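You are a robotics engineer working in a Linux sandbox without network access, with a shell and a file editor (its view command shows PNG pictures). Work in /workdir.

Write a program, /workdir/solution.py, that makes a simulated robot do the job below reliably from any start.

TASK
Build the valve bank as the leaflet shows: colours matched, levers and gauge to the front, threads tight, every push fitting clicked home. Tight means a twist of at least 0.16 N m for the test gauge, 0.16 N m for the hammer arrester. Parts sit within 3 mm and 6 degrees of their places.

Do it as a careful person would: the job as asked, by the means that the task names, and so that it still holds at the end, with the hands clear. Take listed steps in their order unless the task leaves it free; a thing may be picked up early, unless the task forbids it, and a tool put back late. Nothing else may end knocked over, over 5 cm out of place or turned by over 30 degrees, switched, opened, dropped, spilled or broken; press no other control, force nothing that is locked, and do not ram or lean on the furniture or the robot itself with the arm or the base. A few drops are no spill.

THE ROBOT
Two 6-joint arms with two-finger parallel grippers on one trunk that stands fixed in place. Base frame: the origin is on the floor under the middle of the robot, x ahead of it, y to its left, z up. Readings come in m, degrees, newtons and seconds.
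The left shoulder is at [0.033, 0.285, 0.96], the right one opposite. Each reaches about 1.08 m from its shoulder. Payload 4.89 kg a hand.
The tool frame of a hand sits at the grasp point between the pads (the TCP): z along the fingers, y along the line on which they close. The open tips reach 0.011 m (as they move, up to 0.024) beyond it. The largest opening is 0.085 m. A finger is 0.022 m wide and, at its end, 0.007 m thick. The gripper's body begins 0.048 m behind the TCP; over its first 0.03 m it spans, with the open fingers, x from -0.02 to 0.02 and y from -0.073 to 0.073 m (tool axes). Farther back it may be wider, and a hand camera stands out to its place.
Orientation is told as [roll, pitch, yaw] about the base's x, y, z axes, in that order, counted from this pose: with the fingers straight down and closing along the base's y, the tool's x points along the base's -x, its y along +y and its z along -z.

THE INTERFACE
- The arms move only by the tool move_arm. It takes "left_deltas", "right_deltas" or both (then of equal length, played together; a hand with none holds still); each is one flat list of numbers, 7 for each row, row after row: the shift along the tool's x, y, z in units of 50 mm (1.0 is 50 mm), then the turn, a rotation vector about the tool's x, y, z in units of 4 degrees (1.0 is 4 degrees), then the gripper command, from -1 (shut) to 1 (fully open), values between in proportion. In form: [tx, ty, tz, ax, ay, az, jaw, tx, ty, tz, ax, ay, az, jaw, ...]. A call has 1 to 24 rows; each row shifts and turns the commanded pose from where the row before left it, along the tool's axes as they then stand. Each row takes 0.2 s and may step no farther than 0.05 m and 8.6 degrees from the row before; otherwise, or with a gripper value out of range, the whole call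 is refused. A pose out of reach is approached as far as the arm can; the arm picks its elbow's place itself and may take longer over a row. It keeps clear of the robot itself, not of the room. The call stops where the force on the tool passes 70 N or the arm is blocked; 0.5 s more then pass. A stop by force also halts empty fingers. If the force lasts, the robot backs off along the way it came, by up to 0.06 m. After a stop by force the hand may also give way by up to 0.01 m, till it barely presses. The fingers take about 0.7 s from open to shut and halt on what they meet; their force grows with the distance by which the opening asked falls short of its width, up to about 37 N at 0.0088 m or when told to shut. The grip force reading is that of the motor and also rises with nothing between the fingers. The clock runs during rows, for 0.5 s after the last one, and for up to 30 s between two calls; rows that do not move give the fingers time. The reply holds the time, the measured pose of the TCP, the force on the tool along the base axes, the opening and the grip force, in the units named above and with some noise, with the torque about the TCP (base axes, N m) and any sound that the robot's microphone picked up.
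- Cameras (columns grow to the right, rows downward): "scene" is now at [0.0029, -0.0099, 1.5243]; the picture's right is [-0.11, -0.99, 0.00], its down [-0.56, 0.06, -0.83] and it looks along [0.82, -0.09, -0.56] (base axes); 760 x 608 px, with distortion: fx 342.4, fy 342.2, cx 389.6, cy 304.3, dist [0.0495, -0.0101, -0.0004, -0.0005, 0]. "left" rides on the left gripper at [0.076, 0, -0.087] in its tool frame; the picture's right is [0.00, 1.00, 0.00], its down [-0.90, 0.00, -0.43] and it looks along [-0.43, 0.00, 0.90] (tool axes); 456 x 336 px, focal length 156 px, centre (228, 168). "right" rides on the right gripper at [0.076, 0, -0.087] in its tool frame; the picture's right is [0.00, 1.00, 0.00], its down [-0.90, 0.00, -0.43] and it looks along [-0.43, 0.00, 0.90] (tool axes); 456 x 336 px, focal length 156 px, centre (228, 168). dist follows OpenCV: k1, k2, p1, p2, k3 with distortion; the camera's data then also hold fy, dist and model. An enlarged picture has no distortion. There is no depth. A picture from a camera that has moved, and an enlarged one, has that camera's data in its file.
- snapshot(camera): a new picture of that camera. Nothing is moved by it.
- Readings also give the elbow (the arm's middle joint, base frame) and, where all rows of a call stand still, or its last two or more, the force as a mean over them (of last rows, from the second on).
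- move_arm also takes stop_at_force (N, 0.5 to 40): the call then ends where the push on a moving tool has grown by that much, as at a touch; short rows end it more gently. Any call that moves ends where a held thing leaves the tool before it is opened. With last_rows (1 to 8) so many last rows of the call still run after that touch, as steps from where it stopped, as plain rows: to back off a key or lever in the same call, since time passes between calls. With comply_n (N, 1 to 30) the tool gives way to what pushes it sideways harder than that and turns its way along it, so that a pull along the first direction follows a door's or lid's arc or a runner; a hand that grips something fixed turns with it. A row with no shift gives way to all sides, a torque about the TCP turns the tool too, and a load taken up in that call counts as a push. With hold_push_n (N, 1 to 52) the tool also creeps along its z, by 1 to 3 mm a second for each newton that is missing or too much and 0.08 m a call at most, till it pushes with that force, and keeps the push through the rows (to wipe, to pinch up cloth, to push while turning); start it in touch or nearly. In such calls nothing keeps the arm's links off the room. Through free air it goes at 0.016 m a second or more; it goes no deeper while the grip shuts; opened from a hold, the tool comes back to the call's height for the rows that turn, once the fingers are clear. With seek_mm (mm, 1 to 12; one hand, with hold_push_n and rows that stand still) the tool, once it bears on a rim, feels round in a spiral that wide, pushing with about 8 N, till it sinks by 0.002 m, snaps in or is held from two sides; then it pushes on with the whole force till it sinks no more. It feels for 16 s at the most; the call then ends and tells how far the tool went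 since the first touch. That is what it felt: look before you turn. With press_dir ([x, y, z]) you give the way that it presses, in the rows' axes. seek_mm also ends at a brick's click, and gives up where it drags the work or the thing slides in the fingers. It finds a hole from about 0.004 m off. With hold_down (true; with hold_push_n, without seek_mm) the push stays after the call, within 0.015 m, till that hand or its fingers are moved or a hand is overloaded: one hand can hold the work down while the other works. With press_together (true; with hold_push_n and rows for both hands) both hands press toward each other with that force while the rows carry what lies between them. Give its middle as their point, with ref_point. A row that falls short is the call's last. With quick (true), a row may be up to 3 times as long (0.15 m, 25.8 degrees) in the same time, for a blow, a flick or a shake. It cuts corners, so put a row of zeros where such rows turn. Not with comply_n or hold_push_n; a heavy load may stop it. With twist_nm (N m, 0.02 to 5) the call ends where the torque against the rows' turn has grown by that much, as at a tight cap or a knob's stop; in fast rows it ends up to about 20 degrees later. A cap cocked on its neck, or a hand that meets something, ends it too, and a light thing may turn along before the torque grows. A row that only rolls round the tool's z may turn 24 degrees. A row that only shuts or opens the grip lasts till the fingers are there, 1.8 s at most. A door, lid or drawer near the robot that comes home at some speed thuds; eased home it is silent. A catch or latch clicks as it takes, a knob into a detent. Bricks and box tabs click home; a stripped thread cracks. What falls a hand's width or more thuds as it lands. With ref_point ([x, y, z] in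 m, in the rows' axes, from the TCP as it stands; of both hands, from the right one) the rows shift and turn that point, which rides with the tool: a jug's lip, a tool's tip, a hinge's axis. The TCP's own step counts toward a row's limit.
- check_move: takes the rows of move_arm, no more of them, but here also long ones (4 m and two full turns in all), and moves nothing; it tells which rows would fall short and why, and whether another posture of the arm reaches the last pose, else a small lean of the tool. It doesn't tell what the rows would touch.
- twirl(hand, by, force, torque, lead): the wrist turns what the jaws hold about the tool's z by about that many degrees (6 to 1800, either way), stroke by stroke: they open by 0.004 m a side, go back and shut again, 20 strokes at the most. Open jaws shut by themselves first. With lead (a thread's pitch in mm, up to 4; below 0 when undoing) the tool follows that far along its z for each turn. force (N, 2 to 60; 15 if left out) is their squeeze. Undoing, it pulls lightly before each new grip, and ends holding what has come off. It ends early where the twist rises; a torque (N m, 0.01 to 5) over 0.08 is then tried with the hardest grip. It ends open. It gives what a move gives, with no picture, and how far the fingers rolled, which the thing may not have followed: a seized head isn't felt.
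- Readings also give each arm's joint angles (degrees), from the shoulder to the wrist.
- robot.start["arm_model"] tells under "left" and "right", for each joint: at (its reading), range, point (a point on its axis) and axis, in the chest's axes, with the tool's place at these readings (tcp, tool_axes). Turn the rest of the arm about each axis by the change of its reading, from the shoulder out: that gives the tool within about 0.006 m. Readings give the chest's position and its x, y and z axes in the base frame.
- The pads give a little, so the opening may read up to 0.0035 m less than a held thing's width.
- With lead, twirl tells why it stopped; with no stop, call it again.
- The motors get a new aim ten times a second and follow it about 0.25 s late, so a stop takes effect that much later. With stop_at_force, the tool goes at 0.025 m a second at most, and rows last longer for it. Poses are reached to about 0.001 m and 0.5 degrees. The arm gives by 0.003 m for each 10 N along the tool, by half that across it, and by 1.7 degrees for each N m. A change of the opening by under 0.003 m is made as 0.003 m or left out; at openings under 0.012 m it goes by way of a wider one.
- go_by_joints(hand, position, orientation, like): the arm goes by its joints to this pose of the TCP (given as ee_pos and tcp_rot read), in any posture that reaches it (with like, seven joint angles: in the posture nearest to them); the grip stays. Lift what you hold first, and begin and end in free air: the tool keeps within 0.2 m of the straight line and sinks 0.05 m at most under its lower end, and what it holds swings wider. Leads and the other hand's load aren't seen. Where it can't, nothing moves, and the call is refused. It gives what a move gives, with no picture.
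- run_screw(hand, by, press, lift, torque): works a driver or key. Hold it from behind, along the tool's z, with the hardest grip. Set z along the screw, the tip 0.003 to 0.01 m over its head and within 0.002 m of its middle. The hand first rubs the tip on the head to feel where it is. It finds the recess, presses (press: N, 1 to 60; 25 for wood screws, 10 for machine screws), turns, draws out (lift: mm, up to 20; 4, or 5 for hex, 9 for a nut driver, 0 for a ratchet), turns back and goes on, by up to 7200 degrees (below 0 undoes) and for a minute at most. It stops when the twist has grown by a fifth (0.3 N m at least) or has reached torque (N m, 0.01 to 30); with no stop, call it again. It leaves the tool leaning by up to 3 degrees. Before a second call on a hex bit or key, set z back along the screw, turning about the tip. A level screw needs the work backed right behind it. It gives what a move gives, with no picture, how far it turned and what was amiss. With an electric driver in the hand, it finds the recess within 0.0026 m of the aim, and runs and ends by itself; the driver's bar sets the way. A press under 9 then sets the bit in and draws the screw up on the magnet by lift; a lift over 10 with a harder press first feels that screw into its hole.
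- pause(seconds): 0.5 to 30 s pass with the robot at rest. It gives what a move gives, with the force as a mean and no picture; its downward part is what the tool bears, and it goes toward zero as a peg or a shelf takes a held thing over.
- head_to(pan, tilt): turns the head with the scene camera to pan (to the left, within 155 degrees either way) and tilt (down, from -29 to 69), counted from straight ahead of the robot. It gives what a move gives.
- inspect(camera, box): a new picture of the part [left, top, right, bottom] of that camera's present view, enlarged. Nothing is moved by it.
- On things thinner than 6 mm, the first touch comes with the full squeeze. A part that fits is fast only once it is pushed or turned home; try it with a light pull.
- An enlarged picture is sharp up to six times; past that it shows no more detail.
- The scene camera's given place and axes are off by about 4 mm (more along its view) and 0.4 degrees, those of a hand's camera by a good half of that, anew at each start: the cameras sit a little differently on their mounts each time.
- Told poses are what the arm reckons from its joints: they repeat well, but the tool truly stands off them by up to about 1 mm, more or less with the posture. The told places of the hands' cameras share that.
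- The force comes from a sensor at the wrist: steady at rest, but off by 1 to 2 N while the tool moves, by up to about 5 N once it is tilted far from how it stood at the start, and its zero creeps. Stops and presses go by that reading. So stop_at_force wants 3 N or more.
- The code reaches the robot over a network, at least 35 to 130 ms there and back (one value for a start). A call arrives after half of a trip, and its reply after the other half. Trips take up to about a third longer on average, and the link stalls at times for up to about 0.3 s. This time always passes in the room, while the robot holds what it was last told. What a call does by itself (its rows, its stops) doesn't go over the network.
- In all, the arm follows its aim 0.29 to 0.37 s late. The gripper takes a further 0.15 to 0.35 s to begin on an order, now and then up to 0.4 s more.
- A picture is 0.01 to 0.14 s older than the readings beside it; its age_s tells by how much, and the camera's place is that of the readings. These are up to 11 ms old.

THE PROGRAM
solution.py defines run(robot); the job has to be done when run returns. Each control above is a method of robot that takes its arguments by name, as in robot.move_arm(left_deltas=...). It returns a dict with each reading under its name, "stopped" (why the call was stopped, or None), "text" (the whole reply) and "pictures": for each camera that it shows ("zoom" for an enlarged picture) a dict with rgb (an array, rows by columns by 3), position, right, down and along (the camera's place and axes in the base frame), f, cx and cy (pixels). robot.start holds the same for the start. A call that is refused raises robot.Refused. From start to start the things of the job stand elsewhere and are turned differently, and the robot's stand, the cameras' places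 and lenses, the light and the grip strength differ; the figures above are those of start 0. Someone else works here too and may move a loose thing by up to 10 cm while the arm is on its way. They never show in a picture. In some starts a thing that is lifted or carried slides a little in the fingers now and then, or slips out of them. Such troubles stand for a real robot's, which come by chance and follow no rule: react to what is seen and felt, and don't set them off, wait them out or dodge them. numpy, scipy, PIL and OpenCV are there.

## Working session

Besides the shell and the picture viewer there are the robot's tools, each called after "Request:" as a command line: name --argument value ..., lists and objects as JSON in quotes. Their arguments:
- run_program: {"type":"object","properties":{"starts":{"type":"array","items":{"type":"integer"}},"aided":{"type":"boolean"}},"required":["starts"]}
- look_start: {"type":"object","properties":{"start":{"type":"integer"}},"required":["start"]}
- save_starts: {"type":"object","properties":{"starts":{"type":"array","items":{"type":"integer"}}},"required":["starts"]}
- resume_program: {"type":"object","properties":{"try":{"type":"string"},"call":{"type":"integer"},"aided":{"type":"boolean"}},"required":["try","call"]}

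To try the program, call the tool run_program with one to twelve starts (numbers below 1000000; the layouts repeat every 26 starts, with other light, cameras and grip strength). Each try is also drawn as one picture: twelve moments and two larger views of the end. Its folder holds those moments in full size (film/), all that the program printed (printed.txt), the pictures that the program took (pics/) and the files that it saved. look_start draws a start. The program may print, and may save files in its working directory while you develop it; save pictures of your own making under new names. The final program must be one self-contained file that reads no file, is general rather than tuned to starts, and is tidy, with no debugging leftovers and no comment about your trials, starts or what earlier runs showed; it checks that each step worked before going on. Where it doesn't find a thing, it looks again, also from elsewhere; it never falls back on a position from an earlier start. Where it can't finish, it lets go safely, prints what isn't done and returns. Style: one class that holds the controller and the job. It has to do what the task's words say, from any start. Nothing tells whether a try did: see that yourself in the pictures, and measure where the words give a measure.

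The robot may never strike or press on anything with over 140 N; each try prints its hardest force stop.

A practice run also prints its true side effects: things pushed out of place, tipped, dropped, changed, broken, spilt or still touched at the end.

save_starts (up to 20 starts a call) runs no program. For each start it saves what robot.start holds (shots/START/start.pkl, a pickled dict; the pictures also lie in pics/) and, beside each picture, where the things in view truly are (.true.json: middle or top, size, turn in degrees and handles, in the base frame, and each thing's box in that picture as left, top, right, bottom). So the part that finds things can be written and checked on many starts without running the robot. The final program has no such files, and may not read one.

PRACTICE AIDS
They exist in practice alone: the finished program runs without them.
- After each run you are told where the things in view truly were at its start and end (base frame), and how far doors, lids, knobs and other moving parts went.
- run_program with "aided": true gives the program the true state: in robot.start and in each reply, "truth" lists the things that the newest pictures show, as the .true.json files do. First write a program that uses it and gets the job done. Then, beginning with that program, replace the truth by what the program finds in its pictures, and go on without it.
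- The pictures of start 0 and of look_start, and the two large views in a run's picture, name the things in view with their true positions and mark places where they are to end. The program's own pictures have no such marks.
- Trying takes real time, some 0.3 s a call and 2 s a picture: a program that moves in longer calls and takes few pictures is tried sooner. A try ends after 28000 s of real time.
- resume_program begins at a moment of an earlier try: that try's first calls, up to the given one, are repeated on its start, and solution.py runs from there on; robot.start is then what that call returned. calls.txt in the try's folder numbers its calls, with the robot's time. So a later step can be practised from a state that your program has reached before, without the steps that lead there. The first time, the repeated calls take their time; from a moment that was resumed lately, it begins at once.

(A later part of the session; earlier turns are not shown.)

```bash
cd /workdir && sed -n 940,1460p solution.py
```

```text
CARRY = 0.04  # the same for a hand with a part, which so has little way to fall
STANDOFF = 0.045  # how far back a hand waits before it goes in to grasp
HOVER = 0.03  # how far over its seat a part is looked at


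def room(hand, pose, opening, things, held=None, enough=0.012):
    """The gaps that a hand, its arm and what it holds leave to the table and to each of some things."""
    bodies = [(gripper(round(opening / MM)), pose)] + ([(held.body, pose @ inverse(held.grasp.pose))] if held else [])
    middles, radii = arm_spheres(hand, pose)
    gaps = [min((middles[:, 2] - radii).min(), *(carry(p, body.corners)[:, 2].min() for body, p in bodies)) - TABLE]
    for thing in things:
        if thing.name in HANDS:
            others, sizes = arm_spheres(thing.name, thing.pose)
            least = (np.linalg.norm(middles[:, None] - others, axis=2) - radii[:, None] - sizes).min() - 0.02
        elif (middles[:, 2] - radii).min() < thing.pose[2, 3] + 2 * thing.body.half.max() + enough:
            least = (clearance(thing.body, carry(inverse(thing.pose), middles)) - radii).min()
        else:
            least = enough
        gaps.append(min(least, *(gap(body, p, thing.body, thing.pose, enough) for body, p in bodies)))
    return np.minimum(gaps, enough)


def crowding(gaps):
    """What it costs to work with these gaps."""
    return np.inf if gaps.min() < 0.8 * MM else 3 * (np.maximum(0, 1 - gaps / (8 * MM)) ** 2).sum()


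def strain(hand, *poses):
    """What it costs to reach all these poses, which is more near the arm's limits."""
    slack = np.min([posture(hand, pose).slack for pose in poses], axis=0)
    return np.where(slack < 5, np.inf, 2 * np.maximum(0, 1 - slack / 30) ** 2)[()]


def low_way(hand, start, goal, gaps, margin):
    """A way that passes low over each thing in its course and climbs only where it has to."""
    poses = [start] + route(hand, start, goal, 0.02)
    rises = []
    for pose in poses:
        least = CARRY - gaps(pose, things=[], enough=np.inf)[0]
        clear = (up for up in least + np.arange(0, 0.3, 0.01) if gaps(shift(z=up) @ pose).min() >= margin)
        rises.append(next(clear, least))
    rises[0], rises[-1] = max(0, rises[0]), max(0, rises[-1])
    spots = np.array(poses)[:, :3, 3]
    apart = np.linalg.norm(spots[:, None, :2] - spots[:, :2], axis=2)
    heights = (spots[:, 2] + rises - 2 * np.maximum(0, apart - 0.02)).max(1)
    stations = [start] + [shift(z=z - pose[2, 3]) @ pose for pose, z in zip(poses, heights)] + [goal]
    legs = [line(a, b, 0.025, 8) for a, b in zip(stations, stations[1:])]
    return sum(legs[:-1], []) + legs[-2][-1:] + legs[-1] + [goal]


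def high_ways(hand, start, goal, gaps):
    """Ways that go up, across and down, the lower ones first. They rest at their corners."""
    def raised(pose, rise, inward):
        lowest = pose[2, 3] - gaps(pose, things=[], enough=np.inf)[0]
        up = max(0, max(lowest + CRUISE, min(start[2, 3], goal[2, 3])) + rise - pose[2, 3])
        return frame(up * (Z + inward * unit((shoulder(hand) - pose[:3, 3]) * [1, 1, 0]))) @ pose

    leaving, arriving = ([pose @ shift(z=-back) for back in (0, 0.08)] for pose in (start, goal))
    rises = 0, 0.03, 0.06, 0.1, 0.14, 0.19, 0.25, 0.32
    for rise, first, last, inward in itertools.product(rises, leaving, arriving, (0, 0.5, 1.2)):
        stations = [start, first, raised(first, rise, inward), raised(last, rise, inward), last, goal]
        legs = [route(hand, a, b) for a, b in zip(stations, stations[1:]) if not np.allclose(a, b)]
        yield [pose for leg in legs for pose in leg + leg[-1:]] + [goal]


def way_to(hand, start, goal, opening, things, held=None):
    """The lowest clear way from one tool pose to another, as a list of poses, or None."""
    for margin in (0.02, 0.012):
        gaps = functools.partial(room, hand, opening=opening, things=things, held=held, enough=margin)
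        needed = np.minimum(gaps(start), gaps(goal)) - 1.5 * MM
        low_ways = [low_way(hand, start, goal, gaps, margin)] if held else []
        for path in itertools.chain(low_ways, high_ways(hand, start, goal, gaps)):
            if posture(hand, np.array(path)).slack.min() > min(2, posture(hand, start).slack - 2):
                halves = [frame((a[:3, 3] + b[:3, 3]) / 2, b[:3, :3]) for a, b in zip([start] + path, path)]
                if all((gaps(pose) >= needed).all() for pose in path + halves):
                    return path
    return None


def lookouts(hand, mount, spot, things):
    """Two tool poses from which a hand's camera sees a spot well, one from each side, or fewer."""
    away, poses = unit((spot - shoulder(hand)) * [1, 1, 0]), []
    marks = spot + 0.012 * np.vstack([np.eye(3), -np.eye(3)[:2]])
    for side in (-1, 1):
        options = []
        for tilt, distance, roll in itertools.product((0, 15, 30, 45), (0.11, 0.14, 0.18, 0.22), (60, 100, 25, 140)):
            z = away * np.sin(np.radians(tilt)) - Z * np.cos(np.radians(tilt))
            cost = tilt / 30 + distance * 12 + abs(roll - 70) / 50
            options.append((cost, rolled(hand, spot - distance * z, z, side * roll)))
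        least, best = np.inf, None
        for cost, pose in sorted(options, key=lambda option: option[0]):
            cost += strain(hand, pose)
            if cost < least and room(hand, pose, FULL_OPENING, things, enough=0.02).min() >= 0.02:
                eye = (pose @ mount)[:3, 3]
                hidden = [hides(t.body, carry(inverse(t.pose), marks), carry(inverse(t.pose), eye)) for t in things]
                cost += 4 * np.any(hidden, axis=0).mean()
                if cost < least:
                    least, best = cost, pose
        poses += [best] * (best is not None)
    return poses


# ---------------------------------------------------------------- grasps, and chains of them from table to seat

def family(width, cost, heights, azimuths, tilts, depths=(0.016,), before=(np.eye(4),), aside=0):
    """Grasps as grasp_at gives them, with width and heights in mm,
    moved aside along the closing line and then by each of before."""
    return [Record(pose=at @ grasp_at(height * MM, azimuth, tilt, depth) @ shift(y=aside * np.sign(180 - azimuth)),
                   width=width * MM, cost=cost + 120 * (depth - depths[0]))
            for at, height, azimuth, tilt, depth in itertools.product(before, heights, azimuths, tilts, depths)]


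def low_grasps(width, floor):
    """Grasps from above on a low round part, with the lowest corner of the pads at a height (mm) near its axis."""
    grasps = []
    for tilt in spread(0, 8, 16, 24, 30, 36, 42, 48, 56):
        slant = np.sin(np.radians(abs(tilt)))
        inset = min(11, 2.2 / max(slant, 0.01))
        pose = grasp_at((floor + inset * slant) * MM, 0, tilt, tip_reach(width * MM))
        grasps.append(Record(pose=pose @ shift(x=np.sign(tilt) * (inset - 11) * MM), width=width * MM, cost=0))
    return grasps


def spread(*angles):
    """Some angles, each to either side."""
    return sorted({sign * a for a in angles for sign in (-1, 1)})


@functools.lru_cache(maxsize=None)
def grasps_of(kind):
    """The ways to hold a kind of part. For a round part only those at azimuth 0 are listed."""
    top, side, bottom = spread(0, 8, 16, 24, 32, 42), spread(60, 75, 90, 105, 120), spread(150, 180)
    if kind == "gauge":
        rim = [shift(z=0.0455) @ turn(X, a) for a in range(0, 360, 15)]
        grasps = (family(22, 0, [45.5], (90, 270), range(-135, 136, 15), (0.022, 0.03, 0.036))
                  + family(50, 0, [0], (0, 180), (45, 60, 75, 90, 105, 120, 135), (0.017, 0.020), rim))
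    elif kind == "valve":
        along = [a + b for a in (0, 180) for b in (-18, 0, 18)]
        across = [a + b for a in (90, 270) for b in (-20, 0, 20)]
        grasps = (family(25.2, 0, [46], along, top) + family(27, 0.3, (12, 28), along, side + bottom)
                  + family(37.5, 0.8, [28], across, side, (0.013, 0.015), aside=5 * MM)
                  + family(37.5, 1.5, [42], across, top, aside=5 * MM)
                  + family(25.2, 1, [2], range(0, 360, 15), spread(90, 115), (0.016, 0.019)))
    elif kind == "arrester":
        grasps = (family(26.6, 0, [74], [0], top) + family(26.6, 0, (42, 52, 62), [0], side, (0.016, 0.020))
                  + family(26.6, 0.5, (33, 72, 80), [0], side, (0.016, 0.020)))
    elif kind == "tube":
        grasps = family(16, 0, [58], [0], top) + family(16, 0.3, (15, 26, 37), [0], side, (0.019, 0.021))
    elif kind == "stop":
        grasps = low_grasps(25.3, 6) + family(25.3, 1, [10], [0], side + bottom, (0.018,))
    else:
        grasps = low_grasps(25.1, 2.5) + family(25.1, 1, [11], [0], side, (0.018,))
    if kind in ("valve", "tube", "stop", "cover"):
        length = 2 * body_of(kind).half[2]
        ends = [shift(z=length / 2) @ turn(Z, a) @ turn(X, 90) for a in (range(0, 360, 15) if kind == "valve" else [0])]
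        grasps += family(length / MM, 2.5, [0], [0], spread(90), [tip_reach(length) - 0.006], ends)
    return [g for g in grasps
            if all(gap(gripper(round(g.width / MM) + 4), g.pose @ shift(z=-back), body_of(kind), np.eye(4), 0) == 0
                   for back in (0, 0.012, 0.024))]


@functools.lru_cache(maxsize=None)
def symmetries(kind, step):
    """The turns that leave a kind of part as it is."""
    turns = [np.eye(4)] if has_front(kind) else [turn(Z, a) for a in range(0, 360, step)]
    if kind in ("tube", "cover"):
        turns += [end_for_end(body_of(kind)) @ t for t in turns]
    return np.array(turns)


def cheapest(options, extra, count):
    """The few options with the least cost, after adding an extra that is slow to work out."""
    chosen = []
    for option in sorted(options, key=lambda o: o.cost):
        if option.cost >= (chosen[-1].cost if len(chosen) == count else np.inf):
            break
        option.cost += extra(option)
        if option.cost < np.inf:
            chosen = sorted(chosen + [option], key=lambda o: o.cost)[:count]
    return chosen


def wound(seat, tool, degrees):
    """A tool pose turned clockwise about a seat's axis."""
    return seat.pose @ turn(Z, -degrees) @ inverse(seat.pose) @ tool


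def stances(hand, grasp, thing, purpose):
    """The ways in which an arm can reach a grasp on a part, either where it lies or in its seat."""
    twins = symmetries(kind_of(thing.name), 15)
    tools = thing.pose @ twins @ grasp.pose
    lean = np.degrees(np.arccos(np.clip(-tools[:, 2, 2], -1, 1)))
    usable = lean <= {"pick": 62, "push": 45, "screw": 20}[purpose]
    if not usable.any():
        return []
    twins, tools, lean = twins[usable], tools[usable], lean[usable]
    if purpose == "pick":
        reached = [tools @ shift(z=-STANDOFF), shift(z=STANDOFF) @ tools]
    else:
        reached = [shift(z=thing.travel + HOVER) @ tools]
        reached += [wound(thing, tools, degrees) for degrees in range(10, 191, 10) if purpose == "screw"]
    costs = lean / 2 if purpose == "screw" else (lean / 35) ** 2
    costs = costs + strain(hand, tools, *reached) + abs(posture(hand, tools).roll) / 400
    return [Record(hand=hand, grasp=grasp, twin=twin, tool=tool, cost=cost,
                   back=-tool[:3, 2] if purpose == "pick" else Z)
            for twin, tool, cost in zip(twins, tools, costs) if cost < np.inf]


def picks_of(part):
    return [s for hand in HANDS for grasp in grasps_of(kind_of(part.name)) for s in stances(hand, grasp, part, "pick")]


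def tightness(stance, things):
    """What the things round a stance add to its cost. Chooses how far the fingers open there."""
    least, width = np.inf, stance.grasp.width
    shut = crowding(room(stance.hand, stance.tool, width, things))
    for extra in (0.018, 0.012, 0.007) if shut < np.inf else ():
        gaps = np.min([room(stance.hand, frame(stance.back * way) @ stance.tool, width + extra, things)
                       for way in (0, 0.02, STANDOFF)], axis=0)
        cost = (shut + crowding(gaps)) / 2 + 60 * (0.018 - extra)
        if cost < least:
            least, stance.opening = cost, width + extra
        if crowding(gaps) < shut + 0.3:
            break
    return least


def easiest(options, things):
    """The stance that costs least among the things round it, or None."""
    return next(iter(cheapest(options, lambda stance: tightness(stance, things), 1)), None)


def hindrances(part, fixed, loose):
    """The places of the loose things that are in the way of the best grasp on a part, the worst first."""
    stance, others = easiest(picks_of(part), fixed), [thing for thing in loose if thing is not part]
    if stance is None:
        return []
    gaps = np.min([room(stance.hand, frame(way * stance.back) @ stance.tool, stance.opening, others)[1:]
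                   for way in (0, 0.02, STANDOFF)], axis=0)
    return [middle_of(others[i]) for i in np.argsort(gaps) if gaps[i] < 5 * MM]


def set_downs(hand, part, site, things):
    """The stances in which a held part comes to rest on the freest spots in front of the manifold."""
    spots = carry(site, [(x, y, 0) for x in (-0.14, -0.12) for y in np.arange(-0.45, 0.45, 0.03)])
    free = np.min([clearance(t.body, carry(inverse(t.pose), spots + 0.01 * Z)) for t in things], axis=0)
    costs = 60 * np.maximum(0, 0.07 - free) + 4 * abs(spots[:, 1] - 0.08 * SIDE[hand])
    rests, options = resting_poses(part.name), []
    if part.name in PORTS:  # these can't stand on their stems; if need be they are let go nearly flat
        rests = [(turn(Y, tilt) @ turn(Z, roll), range(0, 360, 15)) for tilt in (90, 58) for roll in range(0, 360, 180)]
    for spot, (rank, (rest, headings)) in itertools.product(np.argsort(costs)[:3], enumerate(rests)):
        centred = frame(-carry(rest, part.body.middle)) @ rest
        poses = np.array([frame(spots[spot]) @ turn(Z, h) @ centred for h in headings])
        for pose in grounded(part.body, poses, [], 0):
            for stance in stances(hand, part.grasp, placed(part.name, part.body, pose), "pick"):
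                stance.cost += costs[spot] + 3 * rank + 2 * pose[0, 2]
                stance.tool = shift(z=MM) @ stance.tool
                options.append(stance)
    return options


def meeting(kind, giver, given, taken, site, things):
    """Where and how the other hand best takes a part over, or None. Given and taken are the two grasps."""
    pairs = []
    for twin in symmetries(kind, 45):
        relative = inverse(given.pose) @ twin @ taken.pose
        apart = angle(relative[:3, 2], Z)
        if apart > 55:
            pairs.append(Record(twin=twin, relative=relative, cost=(max(0, apart - 90) / 60) ** 2))

    def squeeze(pair):
        giving, taking = (gripper(round(g.width / MM) + 14) for g in (given, taken))
        return crowding(np.array([min(gap(giving, np.eye(4), taking, pair.relative @ shift(z=back), 0.008)
                                      for back in (0, -0.02, -0.045))]))

    if not pairs:
        return None
    choices = list(itertools.product((0, 25, 50, 75), spread(0, 25, 50), (-0.1, -0.12, -0.14),
                                     (0.06, 0.085, 0.12, 0.18, 0.26)))
    places = np.array([shift(site[0] + ahead, 0, TABLE + height) @ turn(Y, -pitch) @ turn(Z, swivel)
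                       for pitch, swivel, ahead, height in choices])
    place_costs = [20 * (height - ahead - 0.16) for _, _, ahead, height in choices]
    held = Record(body=body_of(kind), grasp=given)

    def reach(pair):
        facing = pair.relative[:3, 2]
        inner = aimed(carry(inverse(given.pose), [0, 0, 0.03]), Z + facing + 0.01 * X, Z - facing)
        tools = places @ aimed(np.zeros(3), -Z, -SIDE[giver] * Y) @ inverse(inner)
        takers = tools @ pair.relative
        costs = (strain(giver, tools, tools @ shift(z=-0.06)) + strain(other(giver), takers, takers @ shift(z=-0.07))
                 + place_costs)
        options = [Record(tool=tool, taker=taker, cost=cost) for tool, taker, cost in zip(tools, takers, costs)]

        def cramped(option):
            giving = placed(giver, gripper(round(given.width / MM)), option.tool)
            clear = (room(giver, option.tool, given.width + 0.014, things, held, 0.02).min() >= 0.02
                     and room(other(giver), option.taker, taken.width + 0.014, things, None, 0.02).min() >= 0.02
                     and room(other(giver), option.taker, taken.width, [giving]).min() > 0)
            return 0 if clear else np.inf

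        pair.place = next(iter(cheapest(options, cramped, 1)), None)
        return pair.place.cost if pair.place else np.inf

    return next(iter(cheapest(cheapest(pairs, squeeze, 3), reach, 1)), None)


def plan_chain(starts, seat, site, things):
    """The cheapest chain of grasps that brings a part to its seat, handing it over where need be, or None.
    A start is a stance to pick it up by, or just the hand and grasp that hold it. Each later link has
    its hand and grasp, the meeting at which it begins and the link before it; the last has its stance."""
    kind, toll = kind_of(seat.name), 9
    relays = [g for g in grasps_of(kind) if abs(g.pose[2, 2]) < 0.55 and g.cost < 0.4 and g.width < 0.03][::3]
    queue, order, settled, endings, givers = [], itertools.count(), set(), {}, [0] * 4

    def still_to_pay(hand, grasp):
        if (hand, id(grasp)) not in endings:
            endings[hand, id(grasp)] = stances(hand, grasp, seat, seat.joint)
        return min([s.cost for s in endings[hand, id(grasp)]], default=toll)

    def price(grasp):
        failures = sum(f.width == grasp.width and not differ(f.pose, grasp.pose, 0.01, 25) for f in seat.failed_grasps)
        return grasp.cost + 4 * max(0, failures - 1)

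    def queue_up(step, link, ahead):
        if link.cost + ahead < np.inf:
            heapq.heappush(queue, (link.cost + ahead, next(order), step, link))

    for start in starts:
        link = Record(hand=start.hand, grasp=start.grasp, cost=start.cost + price(start.grasp), before=None, pick=start)
        queue_up("pick" if hasattr(start, "tool") else "hold", link, still_to_pay(link.hand, link.grasp))
    while queue:
        _, _, step, link = heapq.heappop(queue)
        key = link.hand, id(link.grasp)
        if step == "done":
            return link
        if step == "seat":
            link.cost += tightness(link.stance, things)
            queue_up("done", link, 0)
        elif key in settled:
            continue
        elif step == "hold":
            settled.add(key)
            for stance in endings[key]:
                queue_up("seat", Record(**{**vars(link), "cost": link.cost + stance.cost, "stance": stance}), 0)
            depth = len(links_of(link))
            if givers[depth] < (0, 24, 12, 0)[depth]:
                givers[depth] += 1
                queue_up("give", Record(hand=link.hand, grasp=None, cost=link.cost, giver=link), toll)
        elif step == "give":
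            taker = other(link.hand)
            for grasp in grasps_of(kind):
                if still_to_pay(taker, grasp) < toll or not link.giver.before and any(grasp is g for g in relays):
                    taking = Record(hand=taker, grasp=grasp, cost=link.cost + toll + price(grasp), before=link.giver)
                    queue_up("meet", taking, still_to_pay(taker, grasp))
        else:
            if step == "pick":
                link.cost += tightness(link.pick, things)
            else:
                link.meeting = meeting(kind, link.before.hand, link.before.grasp, link.grasp, site, things)
                link.cost += link.meeting.cost if link.meeting else np.inf
            queue_up("hold", link, still_to_pay(link.hand, link.grasp))
    return None


def links_of(link):
    """The links of a chain, from the first to this one."""
    return links_of(link.before) + [link] if link else []


# ---------------------------------------------------------------- the robot and its job

PARTS = [seat.name for step in leaflet_steps(np.eye(4)) for seat in step]
CAMERA_PLAY = {"scene": [4, 4, 6, 0.4, 0.4, 0.4], **dict.fromkeys(HANDS, [2.5, 2.5, 3, 0.25, 0.25, 0.25])}
GIVE = 0.5 * MM  # how far the arm yields to a newton along the tool


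class Trouble(Exception):
    """A step did not turn out as it should."""


class Slip(Trouble):
    """A part has slipped out of the fingers."""


class Defeat(Exception):
    """The job can't be finished."""


class ValveBank:
    """Drives the robot and builds the valve bank."""

    def __init__(self, robot):
        self.robot, self.readings, self.snapped = robot, robot.start, False
        self.opening, self.held = dict.fromkeys(HANDS, FULL_OPENING), dict.fromkeys(HANDS)
        self.aim, self.rests = {hand: self.pose(hand) for hand in HANDS}, dict.fromkeys(HANDS, 1)
        self.cameras = {name: Record(mount=np.eye(4), grey=None, play=CAMERA_PLAY[name], wide=picture)
                        for name, picture in robot.start["pictures"].items()}
        for hand in HANDS:
            self.cameras[hand].place = inverse(self.pose(hand)) @ told_pose(self.cameras[hand].wide)
        self.site, self.steps, self.vain_searches, self.attempt = None, [], 0, None
        self.fixtures, self.loose, self.last_seen, self.shifted = [], [], {}, set()

    # -------- readings

    def pose(self, hand):
        axes = Rotation.from_euler("xyz", self.readings[f"{hand}_tcp_rot"], degrees=True).as_matrix()
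        return frame(self.readings[f"{hand}_ee_pos"], axes @ DOWN)

    def force(self, hand):
        return np.array(self.readings.get(f"{hand}_mean force", self.readings[f"{hand}_force"]))

    def twist(self, hand):
        return self.readings[f"{hand}_moment"][2]

    def width(self, hand):
        return self.readings[f"{hand}_gripper_width"]

    # -------- what is where

    def built(self):
        return [seat for step in self.steps for seat in step if seat.state != "empty"]

    def in_hand(self, hand):
        part = self.held[hand]
        return [placed(part.name, part.body, self.pose(hand) @ inverse(part.grasp.pose))] if part else []

    def standing(self, but=None):
        """Everything that stands on the table."""
        return [thing for thing in self.fixtures + self.built() + self.loose if thing is not but]

    def obstacles(self, hand, but=None):
        """Everything that a hand has to keep clear of."""
        partner = other(hand)
        arm = placed(partner, gripper(round(self.width(partner) / MM)), self.pose(partner))
        return self.standing(but) + [arm] + self.in_hand(partner)

    def missing(self):
        """The names of the parts whose whereabouts are unknown."""
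        known = Counter(part.name for part in self.built() + self.loose + list(filter(None, self.held.values())))
        return list((Counter(PARTS) - known).elements())

    # -------- moving

    def call(self, control, **arguments):
        """Use a control of the robot, keep its readings and listen to the fittings."""
        try:
            self.readings = getattr(self.robot, control)(**arguments)
        except self.robot.Refused as refusal:
            raise Trouble(f"{control} was refused: {refusal}") from refusal
        heard = str(self.readings.get("heard"))
        self.snapped |= "snap" in heard or "click" in heard
        if "pop" in heard:
            self.doubt_fittings()

    def doubt_fittings(self):
        """A push fitting has come undone, so each stack has to be pressed home again from its top."""
        for stack in zip(*self.steps[2:]):
            for top in [seat for seat in stack if seat.clicks and seat.state != "empty"][-1:]:
                top.state, top.fast = "set", False

    def play(self, paths, **options):
        """Move each hand through its list of poses. Gives the reason if the move was stopped."""
        count, stopped = max(map(len, paths.values())), None
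        for first in range(0, count, 24):
            rows, ends = {}, {}
            for hand, path in paths.items():
                poses = [self.aim[hand]] + (path + path[-1:] * (count - len(path)))[first:first + 24]
                jaw, ends[hand] = 2 * min(1, self.opening[hand] / FULL_OPENING) - 1, poses[-1]
                rows[f"{hand}_deltas"] = np.ravel([[*(inverse(a) @ b)[:3, 3] / 0.05, *rotation_between(a, b) / 4, jaw]
                                                   for a, b in zip(poses, poses[1:])]).tolist()
            self.call("move_arm", **rows, **options)
            self.aim.update(ends)
            stopped = self.readings["stopped"]
            for hand in paths if stopped or "hold_push_n" in options else ():
                self.aim[hand], self.rests[hand] = self.pose(hand), 0
            if "left the tool" in str(stopped):
                self.call("pause", seconds=1.5)
            self.mind_grips()
            if stopped:
                break
        return stopped

    def mind_grips(self):
        """Notice if fingers that should hold a part have shut on nothing."""
        for hand, part in self.held.items():
            if part and self.width(hand) < 5 * MM:
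                self.last_seen[part.name] = middle_of(self.in_hand(hand)[0])
                self.held[hand] = None
                raise Slip(f"the {part.name} slipped out of the fingers")

    def reckon(self, hand):
        """A hand in free air comes to rest round about its aim, so each rest tells more of where that aim is."""
        self.rests[hand] = 1 if differ(self.aim[hand], self.pose(hand), 2.5 * MM, 1.5) else self.rests[hand] + 1
        self.aim[hand] = blend(self.aim[hand], self.pose(hand), max(0.3, 1 / self.rests[hand]))

    def glide(self, hand, goal, pace=0.02, **options):
        """Move a hand in a straight line. Gives the reason if the move was stopped."""
        return self.play({hand: line(self.aim[hand], goal, pace)}, **options)

    def settle(self, hand, goal, reach=0.02):
        """Bring a hand to a near pose, exactly so for the point that lies reach beyond its TCP."""
        for _ in range(3):
            if self.play({hand: line(self.aim[hand], goal, 0.015) + [goal]}):
                raise Trouble(f"the {hand} hand was stopped near its goal")
            self.reckon(hand)
            if not differ(self.pose(hand) @ shift(z=reach), goal @ shift(z=reach), 0.9 * MM, 0.9):
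                return

    def travel(self, hand, goal, opening=FULL_OPENING):
        """Move a hand to a far pose, round whatever is in the way. Empty fingers take this opening."""
        part = self.held[hand]
        if not part:
            self.opening[hand] = opening
        span = self.width(hand) if part else opening
        path = way_to(hand, self.aim[hand], goal, span, self.obstacles(hand), part)
        if path is None:
            raise Trouble(f"the {hand} hand has no clear way")
        if self.play({hand: path}):
            raise Trouble(f"the {hand} hand was stopped on its way")
        self.reckon(hand)
```

```bash
cd /workdir && sed -n 1460,1970p solution.py
```

```text
    def park(self, *hands):
        """Take hands out of the way of each other and of the head's view."""
        for hand in hands:
            goal = frame((0.45, 0.41 * SIDE[hand], 1.3), DOWN)
            if np.linalg.norm(self.pose(hand)[:3, 3] - goal[:3, 3]) > 0.03:
                self.travel(hand, goal)

    def set_fingers(self, hand, opening):
        self.opening[hand] = opening
        self.play({hand: [self.aim[hand]]})

    def let_go(self, hand, opening, back):
        """Open the fingers and draw the hand back."""
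        self.held[hand] = None
        self.set_fingers(hand, opening)
        if self.glide(hand, frame(back) @ self.aim[hand]):
            raise Trouble(f"the {hand} hand was stopped as it drew back")
        self.reckon(hand)

    # -------- looking

    def enlargement(self, name, spot, radius):
        """A picture of one camera that shows this far to either side of a spot."""
        wide = self.cameras[name].wide
        eye = self.pose(name) @ self.cameras[name].place if name in HANDS else told_pose(wide)
        x, y, z = carry(inverse(eye), spot)
        size = np.array(wide["rgb"].shape[1::-1])
        half = size / 2 * np.clip(2 * wide["f"] * radius / z / size[0], 1 / 6, 1)
        middle = np.clip([wide["cx"] + wide["f"] * x / z, wide["cy"] + wide["f"] * y / z], half, size - half)
        box = np.round([*middle - half, *middle + half]).astype(int).tolist()
        return self.robot.inspect(camera=name, box=box)["pictures"]["zoom"]

    def glance(self, name, spot, radius):
        """A view round a spot, blind where the robot itself shows."""
        view = make_view(self.enlargement(name, spot, radius), self.cameras[name])
        for hand in HANDS:
            shade(view.blind, view, gripper(round(self.width(hand) / MM)).solids, self.pose(hand), 3)
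        return view

    def overview(self, pan=0, tilt=42):
        """The head's view of the whole table, with both hands parked."""
        self.park(*HANDS)
        self.call("head_to", pan=pan, tilt=tilt)
        self.cameras["scene"].wide = self.robot.snapshot(camera="scene")["pictures"]["scene"]
        tiles = [self.enlargement("scene", (0.815, y, 0.76), 0.29) for y in (0.44, 0.09, -0.24, -0.56)]
        return make_view(joined(tiles), self.cameras["scene"])

    def worktop(self, spot=None, radius=9):
        """The corners of the patch of the table round a spot on which things may be."""
        middle = np.zeros(3) if spot is None else carry(inverse(self.site), spot)
        corners = [middle + radius * heading(a) for a in range(0, 360, 45)]
        return carry(self.site, np.clip(corners, (-0.19, -0.59, 0), (0.42, 0.59, 0)))

    def find_manifold(self):
        """Find the manifold and, by it, how each camera sits on its mount. Gives the head's view."""
        ahead = np.array([(x, y, TABLE) for x in (0.6, 1.1) for y in (-0.6, 0.6)])
        for pan, tilt, height in ((0, 42, 0.16), (8, 38, 0.18), (-8, 46, 0.2)):
            overview = self.overview(pan, tilt)
            rough = search("manifold", MANIFOLD, [overview], [], ahead)
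            if rough and rough.trust > 0.5 and self.calibrate_cameras(overview, rough.pose, height):
                return overview
        raise Trouble("the manifold was not found")

    def calibrate_cameras(self, overview, rough, height):
        """Measure the manifold and the cameras' mounts from a height over it. Tells whether all views agree."""
        views = []
        for roll, higher in ((-110, 0.03), (0, 0), (110, 0.03)):
            goals = {h: rolled(h, carry(rough, (-0.01, 0.15 * SIDE[h], height + higher)), -Z, roll) for h in HANDS}
            if self.play({h: route(h, self.aim[h], goals[h]) + [goals[h]] * 2 for h in HANDS}):
                raise Trouble("the hands were stopped over the manifold")
            views += [self.glance(h, carry(rough, (-0.01, 0.12 * SIDE[h], 0.03)), 0.18) for h in HANDS]
        pose = blend(*(calibrate_roughly(MANIFOLD, rough, views[first::2]) for first in (0, 1)), 0.5)
        pose, _ = calibrate(MANIFOLD, pose, views, (6, 5, 4, 3, 2, 1.5))
        overview.camera.mount = inverse(overview.told) @ pose @ inverse(rough) @ eye_of(overview)
        views.append(overview)
        self.site, confirmed = calibrate(MANIFOLD, pose, views, (3, 2, 2, 1.5, 1, 0.8))
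        bare = carry(self.site, [(x, y, 0) for x in (-0.16, -0.13, -0.1, -0.08, 0.09, 0.11)
                                 for y in np.arange(-0.45, 0.2, 0.01)])
        for camera in self.cameras.values():
            camera.grey = np.median(np.vstack([tones_at(v, bare) for v in views if v.camera is camera]), axis=0)
        overview.paints = {}
        return min(confirmed[:-1]) > 0.45

    def survey(self, view):
        """Note the boards and the leaflet, and add the missing parts that the head's view shows. Gives those parts."""
        before = {thing.name: thing for thing in self.fixtures}
        self.fixtures = [placed("manifold", MANIFOLD, self.site), placed("wall", WALL, self.site)]
        for name, body in (("rack", RACK), ("holder", HOLDER), ("leaflet", LEAFLET)):
            seen = find_fixture(name, body, view, self.fixtures + self.built(), self.worktop())
            self.fixtures += filter(None, [seen or before.get(name)])
        found = find_parts(self.missing(), [view], self.standing(), self.worktop())
        self.loose += found
        return found

    def look_round(self, spot, radius):
        """Two views of a spot from either side, by the nearest hand that gets there, or None."""
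        for hand in sorted(HANDS, key=lambda h: np.linalg.norm(shoulder(h) - spot)):
            poses, views = lookouts(hand, self.cameras[hand].place, spot, self.standing()), []
            if len(poses) == 2:
                with contextlib.suppress(Trouble):
                    self.park(other(hand))
                    for pose in poses[::1 if posture(hand, self.pose(hand)).roll < 0 else -1]:
                        self.travel(hand, pose)
                        views.append(self.glance(hand, spot, radius))
                    return views
        return None

    def examine(self, spot, radius=0.07):
        """Look closely at a patch of the table and take stock of the parts on it."""
        views = self.look_round(spot, radius + 0.025)
        if views is None:
            return

        def apart(part):
            return np.linalg.norm((middle_of(part) - spot)[:2])

        expected = [part for part in self.loose if apart(part) < radius]
        self.loose = [part for part in self.loose if apart(part) >= radius]
        found = find_parts(self.missing(), views, self.standing(), self.worktop(spot, radius), expected, least=0.75)
        self.loose += found
        for part in expected:
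            self.last_seen[part.name] = middle_of(part)
            free = all(gap(part.body, part.pose, t.body, t.pose) > -2 * MM for t in found)
            if apart(part) > radius / 2 and free and part.name in self.missing():
                self.loose.append(part)

    def find_missing(self, *names):
        """Search for those of some parts that are missing: with the head, and then patch by patch with the hands."""
        def wanted():
            return [name for name in self.missing() if name in names]

        for part in self.survey(self.overview()) if wanted() else ():
            self.examine(middle_of(part))
        spots = list(carry(self.site, [(x, y, 0.02) for x in (-0.1, 0.06, 0.22) for y in np.linspace(-0.5, 0.5, 7)]))
        rack = next((middle_of(t) for t in self.fixtures if t.name == "rack"), self.site[:3, 3])
        while spots and wanted():
            likely = self.last_seen.get(wanted()[0], rack)
            spots.sort(key=lambda spot: np.linalg.norm(spot - likely))
            self.examine(spots.pop(0), 0.115)

    def locate(self, name):
        """A loose part of this name, freshly seen from close by. Parts of the same name take turns."""
        for _ in range(4):
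            self.find_missing(name)
            known = next((part for part in self.loose if part.name == name), None)
            if known is None:
                self.vain_searches += 1
                break
            self.loose.sort(key=lambda part: part is known)
            self.examine(middle_of(known))
            for part in self.loose:
                if part.name == name and np.linalg.norm(middle_of(part) - middle_of(known)) < 0.035:
                    return part
        raise (Defeat if self.vain_searches > 2 else Trouble)(f"the {name} was not found")

    def look_at_held(self, hand, views, offset=np.eye(4)):
        """Measure how a part sits in the fingers. Tells whether it has stayed about where it was in them."""
        part, tool = self.held[hand], offset @ self.pose(hand)
        before, pads, fits = part.grasp.pose, tip_reach(self.width(hand)) - 0.01, []
        for x, z, pitch in itertools.product((0, -4, 4, -8, 8), (0, -4, 4, 8), (0, -10, 10)):
            guess = tool @ shift(x * MM, 0, pads + z * MM) @ turn(Y, pitch) @ shift(z=-pads) @ inverse(before)
            pose, confirmed = fit(part.body, guess, views, [2, 2, 2, 3, 3, 3], (3, 2, 1.3, 0.8))
            fits.append((confirmed - 0.05 * any((x, z, pitch)), pose))
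        pose, confirmed = refit(part.name, max(fits, key=lambda f: f[0])[1], views, [1, 1, 1, 1.5, 1.5, 1.5])
        if confirmed < 0.3:
            self.put_aside(hand)
            raise Trouble(f"the {part.name} could not be made out in the hand")
        part.grasp.pose = inverse(unspun(part.name, pose, tool @ inverse(before))) @ tool
        return not differ(before, part.grasp.pose, 3 * MM, 4)

    def line_up(self, view, unsure):
        """Make a view agree with the bank on where it is, leaving out some unsure parts.
        Gives the shift that this took."""
        sure = [seat for seat in self.built() if all(seat is not part for part in unsure)]
        return register(view, self.fixtures[:1] + sure, unsure)

    def look_at_bank(self, hand, spot, but=None):
        """Views of a spot on the bank by a hand and by the head, both lined up with the bank.
        Also gives the shift from where the hand is told to be to where it stands against the bank."""
        views = [self.glance(hand, spot, 0.08), self.glance("scene", spot, 0.1)]
        shifts = [self.line_up(view, self.in_hand(hand) + [but] * bool(but)) for view in views]
        return views, shifts[0]

    # -------- taking, passing on and laying down

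    def take(self, hand, part, grasp, goal):
        """Go in from the standoff and shut the fingers on a part."""
        self.settle(hand, goal @ shift(z=-STANDOFF + 0.01))
        self.glide(hand, goal, stop_at_force=5)
        if (inverse(goal) @ self.pose(hand))[2, 3] < -2 * MM:
            self.glide(hand, goal @ shift(z=-STANDOFF))
            raise Trouble(f"the fingers met something at the {part.name}")
        opening = self.opening[hand]
        self.set_fingers(hand, 0)
        if abs(self.width(hand) - grasp.width) > 4 * MM:
            self.let_go(hand, opening, -STANDOFF * goal[:3, 2])
            raise Trouble(f"the fingers did not shut properly on the {part.name}")
        self.held[hand] = Record(name=part.name, body=part.body,
                                 grasp=Record(pose=grasp.pose, width=grasp.width, cost=0))

    def pick(self, stance, part):
        """Go to a loose part, look once more that it is there, grasp it and lift it."""
        hand, self.attempt = stance.hand, stance.grasp
        self.park(other(hand))
        self.travel(hand, stance.tool @ shift(z=-STANDOFF), stance.opening)
        view = self.glance(hand, middle_of(part), 0.06)
        part.pose, confirmed = fit(part.body, part.pose, [view], [2, 2, 0.4, 0.5, 0.5, 2], blockers=self.standing(part))
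        try:
            if confirmed < 0.4:
                raise Trouble(f"the {part.name} is no longer where it was")
            self.take(hand, part, stance.grasp, part.pose @ stance.twin @ stance.grasp.pose)
        except Trouble:
            self.examine(middle_of(part))
            raise
        self.loose = [thing for thing in self.loose if thing is not part]
        if self.glide(hand, shift(z=STANDOFF) @ self.aim[hand], 0.01):
            raise Trouble(f"the {part.name} did not come up freely")

    def hand_over(self, link):
        """Pass the held part to the hand and grasp of a link."""
        taker, giver, place = link.hand, link.before.hand, link.meeting.place
        part, self.attempt = self.held[giver], link.grasp
        self.park(taker)
        self.travel(giver, place.tool)
        self.travel(taker, place.taker @ shift(z=-STANDOFF), link.grasp.width + 0.014)
        if self.look_at_held(giver, [self.glance(hand, middle_of(self.in_hand(giver)[0]), 0.06) for hand in HANDS]):
            self.take(taker, part, link.grasp, self.in_hand(giver)[0].pose @ link.meeting.twin @ link.grasp.pose)
            self.let_go(giver, part.grasp.width + 0.014, -0.06 * self.pose(giver)[:3, 2])

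    def put_aside(self, hand):
        """Lay the held part down on a free spot in front of the manifold."""
        part = self.held[hand]
        options = set_downs(hand, part, self.site, self.standing())
        stance = easiest(options, self.standing())
        if stance is None:
            stance = Record(tool=rolled(hand, carry(self.site, (-0.12, 0, 0.07)), -Z, 0), opening=FULL_OPENING, back=Z)
        self.park(other(hand))
        self.travel(hand, shift(z=HOVER) @ stance.tool)
        self.glide(hand, shift(z=-0.05) @ stance.tool, stop_at_force=4)
        self.loose += self.in_hand(hand)
        self.let_go(hand, stance.opening, STANDOFF * stance.back)

    def move_aside(self, part):
        """Take a part from where it is to a free spot, if it can be picked up. Tells whether it could."""
        stance = easiest(picks_of(part), self.standing(part))
        if stance:
            self.pick(stance, part)
            self.put_aside(stance.hand)
        return stance is not None

    def clear_spot(self, spot):
        """Look at a spot and move aside the part that is there. Tells whether one was moved."""
        self.examine(spot)
        return any(self.move_aside(part) for part in self.loose if np.linalg.norm(middle_of(part) - spot) < 0.02)

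    def fetch(self, seat):
        """Pick a part up for a seat, or else make that possible by moving it or what is in the way."""
        part = self.locate(seat.name)
        links = links_of(plan_chain(picks_of(part), seat, self.site[:3, 3], self.standing(part)))
        roundabout = len(links) > 1 and part.pose[2, 2] > 0.9 and seat.joint == "push" and id(seat) not in self.shifted
        if links and not roundabout:
            return self.pick(links[0].pick, part)
        self.shifted.add(id(seat))
        if not self.move_aside(part):
            if not any(map(self.clear_spot, hindrances(part, self.fixtures + self.built(), self.loose))):
                raise Trouble(f"the {seat.name} can't be picked up")

    # -------- fitting

    def offer(self, stance, seat):
        """Bring the held part over its seat and line it up by sight. Gives the tool's pose with the
        part home, or None if the part has slid so far in the fingers that this stance won't do."""
        hand, part = stance.hand, self.held[stance.hand]
        part.grasp.pose = stance.twin @ part.grasp.pose
        self.park(other(hand))
        self.travel(hand, shift(z=seat.travel + HOVER) @ stance.tool)
        views, offset = self.look_at_bank(hand, carry(seat.pose, (seat.travel + HOVER + 0.01) * Z))
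        if not self.look_at_held(hand, views, offset):
            return None
        aside = min(seat.misses // 2, 1.3) * MM * heading(137 * seat.misses)  # after misses it feels round about
        home = inverse(offset) @ frame(aside) @ seat.pose @ part.grasp.pose
        self.settle(hand, shift(z=seat.travel + 2.5 * MM) @ home, -part.grasp.pose[2, 3] / home[2, 2])
        return home

    def mount(self, stance, seat):
        """Put the held part into its seat."""
        hand, seat.fast = stance.hand, False
        try:
            home = self.offer(stance, seat)
            if home is None:
                return
            rest, self.snapped = self.force(hand), False
            self.glide(hand, shift(z=-2 * MM) @ home, 0.004, stop_at_force=4)
        except Slip:
            if np.hypot(*(self.last_seen[seat.name] - seat.pose[:3, 3])[:2]) < 0.02:
                seat.state = "set"  # it may have dropped into its seat
            raise
        if self.pose(hand)[2, 3] - home[2, 3] > seat.travel - 3 * MM and self.comes_free(hand, rest):
            seat.misses += 1
            self.glide(hand, shift(z=seat.travel + HOVER) @ home)
            raise Trouble(f"the {seat.name} landed on the rim of its seat")
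        seat.state = "set"
        try:
            if seat.joint == "screw":
                self.screw_in(hand, seat, home)
            else:
                self.push_in(hand, home, rest, 45 if seat.clicks else 8)
                seat.fast = self.snapped or not seat.clicks
        finally:
            self.let_go(hand, stance.opening, (seat.travel + HOVER) * Z)

    def comes_free(self, hand, rest):
        """Try with a light pull whether the held part only rests on its seat, rather than binding in it."""
        for _ in range(5):
            self.play({hand: [shift(z=0.6 * MM) @ self.aim[hand]]})
            if (self.force(hand) - rest)[2] < -2.5:
                return False
        return True

    def push_in(self, hand, home, rest, limit):
        """Push down in small steps, yielding sideways, till something snaps, the fingers slide or the force
        is at its limit. Gives the force that was reached."""
        for _ in range(24):
            load, left = self.force(hand) - rest, self.pose(hand)[2, 3] - home[2, 3]
            if self.snapped and left < 2 * MM or left < -3 * MM or load[2] > limit:
                break
            self.play({hand: [frame([*load[:2] * GIVE / 4, -2.4 * MM]) @ self.aim[hand]]})
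        self.glide(hand, shift(z=max(0, load[2] - 2) * GIVE) @ self.aim[hand])
        return load[2]

    def screw_in(self, hand, seat, home):
        """Turn a part in by half turns till the twist rises, then in small steps till it is tight."""
        start = aimed([*seat.pose[:2, 3], home[2, 3] + 2 * MM], -Z, home[:3, 0])
        rest, turned, tightening = self.twist(hand), 0, 0
        for _ in range(70):
            if turned > (188 if tightening else 90):
                part, self.held[hand] = self.held[hand], None
                self.set_fingers(hand, 2 * part.body.half[1] + 0.022)
                self.play({hand: [self.aim[hand] @ turn(Z, -a) for a in np.linspace(20, 180, 9)]})
                turned = turned - 180 if tightening else 0
                self.settle(hand, wound(seat, start, turned))
                self.set_fingers(hand, 0)
                self.held[hand] = part
            if tightening:
                before = self.twist(hand) - rest
                self.play({hand: [wound(seat, self.aim[hand], 2 if before < 0.25 else 1)]})
                tightening += 1
                if self.twist(hand) - rest > (before + 0.14 if 0.14 < before < 0.46 else 0.6) or tightening > 40:
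                    break
            else:
                stroke = [wound(seat, self.aim[hand], a) for a in np.linspace(0, 180, 23)[1:]]
                tightening = int(bool(self.play({hand: stroke}, hold_push_n=4, twist_nm=0.12)))
            turned = (rotation_between(start, self.pose(hand))[2] + 45) % 360 - 45
        seat.fast = self.twist(hand) - rest > 0.2

    def press(self, seat):
        """Push a part home from above with the fingertips."""
        top, opening = seat.body.corners[:, 2].max(), 0.012 if kind_of(seat.name) == "valve" else 0
        grasps = [Record(pose=grasp_at(top, azimuth, tilt, tip_reach(opening)), width=opening)
                  for azimuth in range(0, 360, 30) for tilt in spread(0, 8, 16)]
        options = [s for hand in HANDS for grasp in grasps for s in stances(hand, grasp, seat, "push")]
        for stance in options:
            stance.cost += angle(stance.tool[:3, 2], -Z) / 4
        stance = easiest(options, self.standing(seat))
        if stance is None:
            raise Trouble(f"no hand can press on the {seat.name}")
        hand = stance.hand
        self.park(other(hand))
        self.travel(hand, shift(z=seat.travel + 0.01) @ stance.tool, opening)
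        self.settle(hand, shift(z=seat.travel) @ stance.tool)
        rest, self.snapped = self.force(hand), False
        self.glide(hand, shift(z=-4 * MM) @ stance.tool, 0.004, stop_at_force=4)
        seat.fast = self.push_in(hand, stance.tool, rest, 55) > 55 or self.snapped
        self.let_go(hand, opening, STANDOFF * Z)
        self.set_fingers(hand, FULL_OPENING)

    def set_right(self, seat, pose):
        """Take hold again of a part that sits in this pose,
        to screw it tight or to bring it upright and its front to the front."""
        seen, purpose = Record(**{**vars(seat), "pose": pose}), "screw" if seat.joint == "screw" else "pick"
        grasps = grasps_of(kind_of(seat.name))
        options = [s for hand in HANDS for grasp in grasps for s in stances(hand, grasp, seen, purpose)]
        for stance in options:
            stance.cost += stance.grasp.cost
        stance = easiest(options, self.standing(seat))
        seat.corrections += 1
        if stance is None:
            raise Trouble(f"no hand can take hold of the {seat.name}")
        hand = stance.hand
        self.park(other(hand))
        self.travel(hand, stance.tool @ shift(z=-STANDOFF), stance.opening)
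        told = inverse(self.look_at_bank(hand, middle_of(seat), seat)[1])
        self.take(hand, seat, stance.grasp, told @ stance.tool)
        try:
            if seat.joint == "screw":
                self.screw_in(hand, seat, told @ stance.tool)
            else:
                self.glide(hand, told @ shift(z=pose[2, 3] - seat.pose[2, 3]) @ seat.pose @ inverse(pose) @ stance.tool)
        finally:
            self.let_go(hand, stance.opening, -STANDOFF * self.pose(hand)[:3, 2])

    def check(self, seat):
        """See whether a part sits home in its seat, from more sides if in doubt, and set it right if it doesn't."""
        hand = min(HANDS, key=lambda h: np.linalg.norm(self.pose(h)[:3, 3] - seat.pose[:3, 3]))
        views = self.look_at_bank(hand, middle_of(seat), seat)[0]
        pose = seated_pose(seat, views, self.standing(seat))
        if pose is None or is_proud(seat, pose) or is_askew(seat, pose):
            for view in self.look_round(middle_of(seat), 0.08) or ():
                self.line_up(view, [seat])
                views.append(view)
            pose = seated_pose(seat, views, self.standing(seat))
        if pose is None:
            seat.state, self.last_seen[seat.name] = "empty", middle_of(seat)
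            raise Trouble(f"the {seat.name} is not on its seat")
        if seat.clicks and (not seat.fast or is_proud(seat, pose)):
            self.press(seat)
        elif not seat.fast or seat.clicks and is_askew(seat, pose) and seat.corrections < 3:
            self.set_right(seat, pose)
        elif differ(seat.pose, pose, 2.8 * MM, 5.5):
            raise Trouble(f"the {seat.name} sits askew")
        else:
            seat.state = "done"

    # -------- the job

    def prepare(self):
        """Find all parts, and bring forward the small ones that would be
        hard to get at once the bank stands before them."""
        bank = self.fixtures + [seat for step in self.steps[:-1] for seat in step]
        for _ in range(4):
            try:
                self.withdraw()
                self.find_missing(*PARTS)
                spots = [middle_of(part) for part in self.loose if part.name in ("cover", "stop")
                         and getattr(easiest(picks_of(part), bank), "cost", np.inf) > 2.5]
                if not spots:
                    return
                for spot in spots:
                    self.clear_spot(spot)
            except Trouble as trouble:
                print(f"Trying again, as {trouble}.")

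    def advance(self, seat):
        """Do the next thing that brings a seat nearer to being filled."""
        hand = next((h for h in HANDS if self.held[h]), None)
        if hand is None:
            return self.check(seat) if seat.state == "set" else self.fetch(seat)
        holding = Record(hand=hand, grasp=self.held[hand].grasp, cost=0)
        wanted = self.held[hand].name == seat.name and seat.state == "empty"
        links = links_of(plan_chain([holding], seat, self.site[:3, 3], self.standing())) if wanted else []
        if not links:
            self.put_aside(hand)
        elif len(links) > 1:
            self.hand_over(links[1])
        else:
            self.mount(links[0].stance, seat)

    def complete(self, step, earlier):
        """Fill the seats of a step, beginning with parts that stand upright. A seat that gives trouble
        waits its turn, and an earlier seat that has come undone goes first."""
        upright = {part.name for part in self.loose if part.pose[2, 2] > 0.9}
        queue = sorted(step, key=lambda seat: seat.name not in upright)
        for _ in range(30 + 10 * len(step)):
            seat = next((seat for seat in earlier + queue if seat.state != "done"), None)
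            if seat is None:
                return
            try:
                self.attempt = None
                self.advance(seat)
            except Trouble as trouble:
                print(f"Trying again, as {trouble}.")
                seat.failed_grasps += filter(None, [self.attempt])
                if seat.state == "empty" and not any(self.held.values()):
                    queue.sort(key=lambda waiting: waiting is seat)
        raise Trouble(f"the {seat.name} could not be fitted")

    def build(self):
        """Do the whole job, and tell what is not done."""
        try:
            overview = self.find_manifold()
            self.steps = leaflet_steps(self.site)
            self.survey(overview)
            self.prepare()
            for count, step in enumerate(self.steps):
                self.complete(step, sum(self.steps[:count], []))
        except (Trouble, Defeat) as trouble:
            print(f"Giving up, as {trouble}.")
        self.withdraw()
        undone = [seat.name for step in self.steps for seat in step if seat.state != "done"] if self.steps else PARTS
        print(f"Not done: {', '.join(undone)}." if undone else "The valve bank is built.")

    def withdraw(self):
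        """Lay down whatever is still held and take the hands away."""
        for hand in HANDS:
            try:
                if self.held[hand]:
                    self.put_aside(hand)
                self.park(hand)
            except Trouble as trouble:
                print(f"The {hand} hand could not withdraw, as {trouble}.")


def run(robot):
    ValveBank(robot).build()
```

```bash
cd /workdir/runs/040_start184 && ls && ls pics | wc -l && ls film && head -c 1500 calls.txt && echo && cat printed.txt && ls /workdir/dev && cat /workdir/dev/sheet.py /workdir/dev/build.sh && wc -l /workdir/dev/p*.py
```

```text
calls.txt
film
film.png
pics
printed.txt
solution.py
782
00_0s.png
01_81s.png
02_173s.png
03_276s.png
04_529s.png
05_817s.png
06_1086s.png
07_1299s.png
08_1655s.png
09_1957s.png
10_2229s.png
11_2409s.png
1 3.0 s move_arm
2 6.1 s move_arm
3 7.2 s head_to
4 7.2 s snapshot
5 7.3 s inspect
6 7.4 s inspect
7 7.4 s inspect
8 7.5 s inspect
9 13.9 s move_arm
10 13.9 s inspect
11 14.0 s inspect
12 18.2 s move_arm
13 18.2 s inspect
14 18.3 s inspect
15 22.4 s move_arm
16 22.5 s inspect
17 22.6 s inspect
18 50.3 s move_arm
19 54.7 s move_arm
20 63.5 s move_arm
21 63.6 s inspect
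22 68.0 s move_arm
23 68.0 s inspect
24 76.0 s move_arm
25 76.0 s inspect
26 77.2 s move_arm
27 79.3 s move_arm
28 81.3 s move_arm
29 83.1 s move_arm
30 87.8 s move_arm
31 92.6 s move_arm
32 92.7 s inspect
33 92.8 s inspect
34 94.8 s move_arm
35 96.9 s move_arm
36 98.5 s move_arm
37 99.8 s move_arm
38 101.1 s move_arm
39 105.9 s move_arm
40 111.5 s move_arm
41 111.5 s inspect
42 111.6 s inspect
43 113.8 s move_arm
44 115.3 s move_arm
45 120.8 s move_arm
46 123.0 s move_arm
47 125.5 s move_arm
48 126.7 s move_arm
49 127.8 s move_arm
50 129.5 s move_arm
51 135.5 s move_arm
52 137.0 s move_arm
53 139.6 s move_arm
54 140.7 s move_arm
55 141.8 s move_arm
56 143.4 s move_arm
57 148.5 s move_arm
58 150.5 s move_arm
59 153.0 s move_arm
60 154.2 s move_arm
61 155.3 s move_arm
62 157.1 s move_arm
63 163.8 s move_arm
64 165.9 s move_arm
65 168.5 s move_arm
66 169.6 s move_arm
67 170.8 s move_arm
68 173.1 s move_arm
69 180.7 s move_arm
70 182.2 s move_arm
71 184.7 s move_arm
72 185.9 s move_arm
73 187.0 s move_arm
74 188.8 s move_arm
75 194.1 s move_arm
76 195.0 s move_arm
77 195.9 s move_arm
78 196.9 s move_arm
79 197.8 s m
Trying again, as the stop slipped out of the fingers.
Trying again, as the stop slipped out of the fingers.
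Trying again, as the stop can't be picked up.
Trying again, as the stop was not found.
Trying again, as the stop was not found.
Trying again, as the stop can't be picked up.
Trying again, as the stop can't be picked up.
Trying again, as the stop can't be picked up.
Trying again, as the stop can't be picked up.
Giving up, as the stop was not found.
Not done: stop.
base0.py
build.sh
crude.py
e1.py
ed.py
lg.sh
lib.py
mont.py
p1_geom.py
p2_arm.py
p3_see.py
p4_parts.py
p5_find.py
p6_plan.py
p7_robot.py
p8_dev.py
py
shapefit.py
sheet.py
show.py
st1.py
t1.py
t10.py
t11.py
t11b.py
t12.py
t13.py
t14.py
t15.py
t16.py
t17.py
t18.py
t19.py
t2.py
t20.py
t21.py
t22.py
t23.py
t24.py
t25.py
t25b.py
t26.py
t27.py
t28.py
t29.py
t2b.py
t3.py
t4.py
t5.py
t6.py
t7.py
t8.py
t9.py
u1.py
u10.py
u11.py
u12.py
u2.py
u3.py
u4.py
u5.py
u6.py
u7.py
u8.py
u9.py
v1.py
v2.py
v3.py
v4.py
x1.txt
x2.txt
x3.txt
x4.txt
x5.txt
x6.txt
xp.py
import sys,glob,cv2,numpy as np
# usage: sheet.py rundir cols pattern...
d,cols=sys.argv[1],int(sys.argv[2]); tiles=[]
for p in sys.argv[3:]:
    for f in sorted(glob.glob(f'/workdir/runs/{d}/dbg/{p}*.jpg')):
        im=cv2.imread(f)
        if im.shape[0]!=336: im=cv2.resize(im,(456*max(1,round(im.shape[1]/im.shape[0]*336/456)),336),interpolation=cv2.INTER_AREA)
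        for i in range(0,im.shape[1],456):
            t=im[:,i:i+456].copy(); cv2.putText(t,f.split('/')[-3][4:]+' '+f.split('/')[-1][:-4],(4,16),0,0.55,(0,255,255),1,cv2.LINE_AA); tiles.append(t)
while len(tiles)%cols: tiles.append(np.zeros_like(tiles[0]))
cv2.imwrite('/workdir/pics/m.png',np.vstack([np.hstack(tiles[i:i+cols]) for i in range(0,len(tiles),cols)]))
#!/bin/bash
# usage: build.sh [final] ["extra python line" ...]
cd /workdir/dev
if [ "$1" = final ]; then cat p1_geom.py p2_arm.py p3_see.py p4_parts.py p5_find.py p6_plan.py p7_robot.py > ../solution.py
else cat p1_geom.py p2_arm.py p3_see.py p4_parts.py p5_find.py p6_plan.py p7_robot.py p8_dev.py > ../solution.py; for l in "$@"; do echo "$l" >> ../solution.py; done; fi
python3 -m py_compile ../solution.py && wc -l ../solution.py
   208 /workdir/dev/p1_geom.py
   107 /workdir/dev/p2_arm.py
   192 /workdir/dev/p3_see.py
    97 /workdir/dev/p4_parts.py
   330 /workdir/dev/p5_find.py
   372 /workdir/dev/p6_plan.py
   658 /workdir/dev/p7_robot.py
   336 /workdir/dev/p8_dev.py
  2300 total
```

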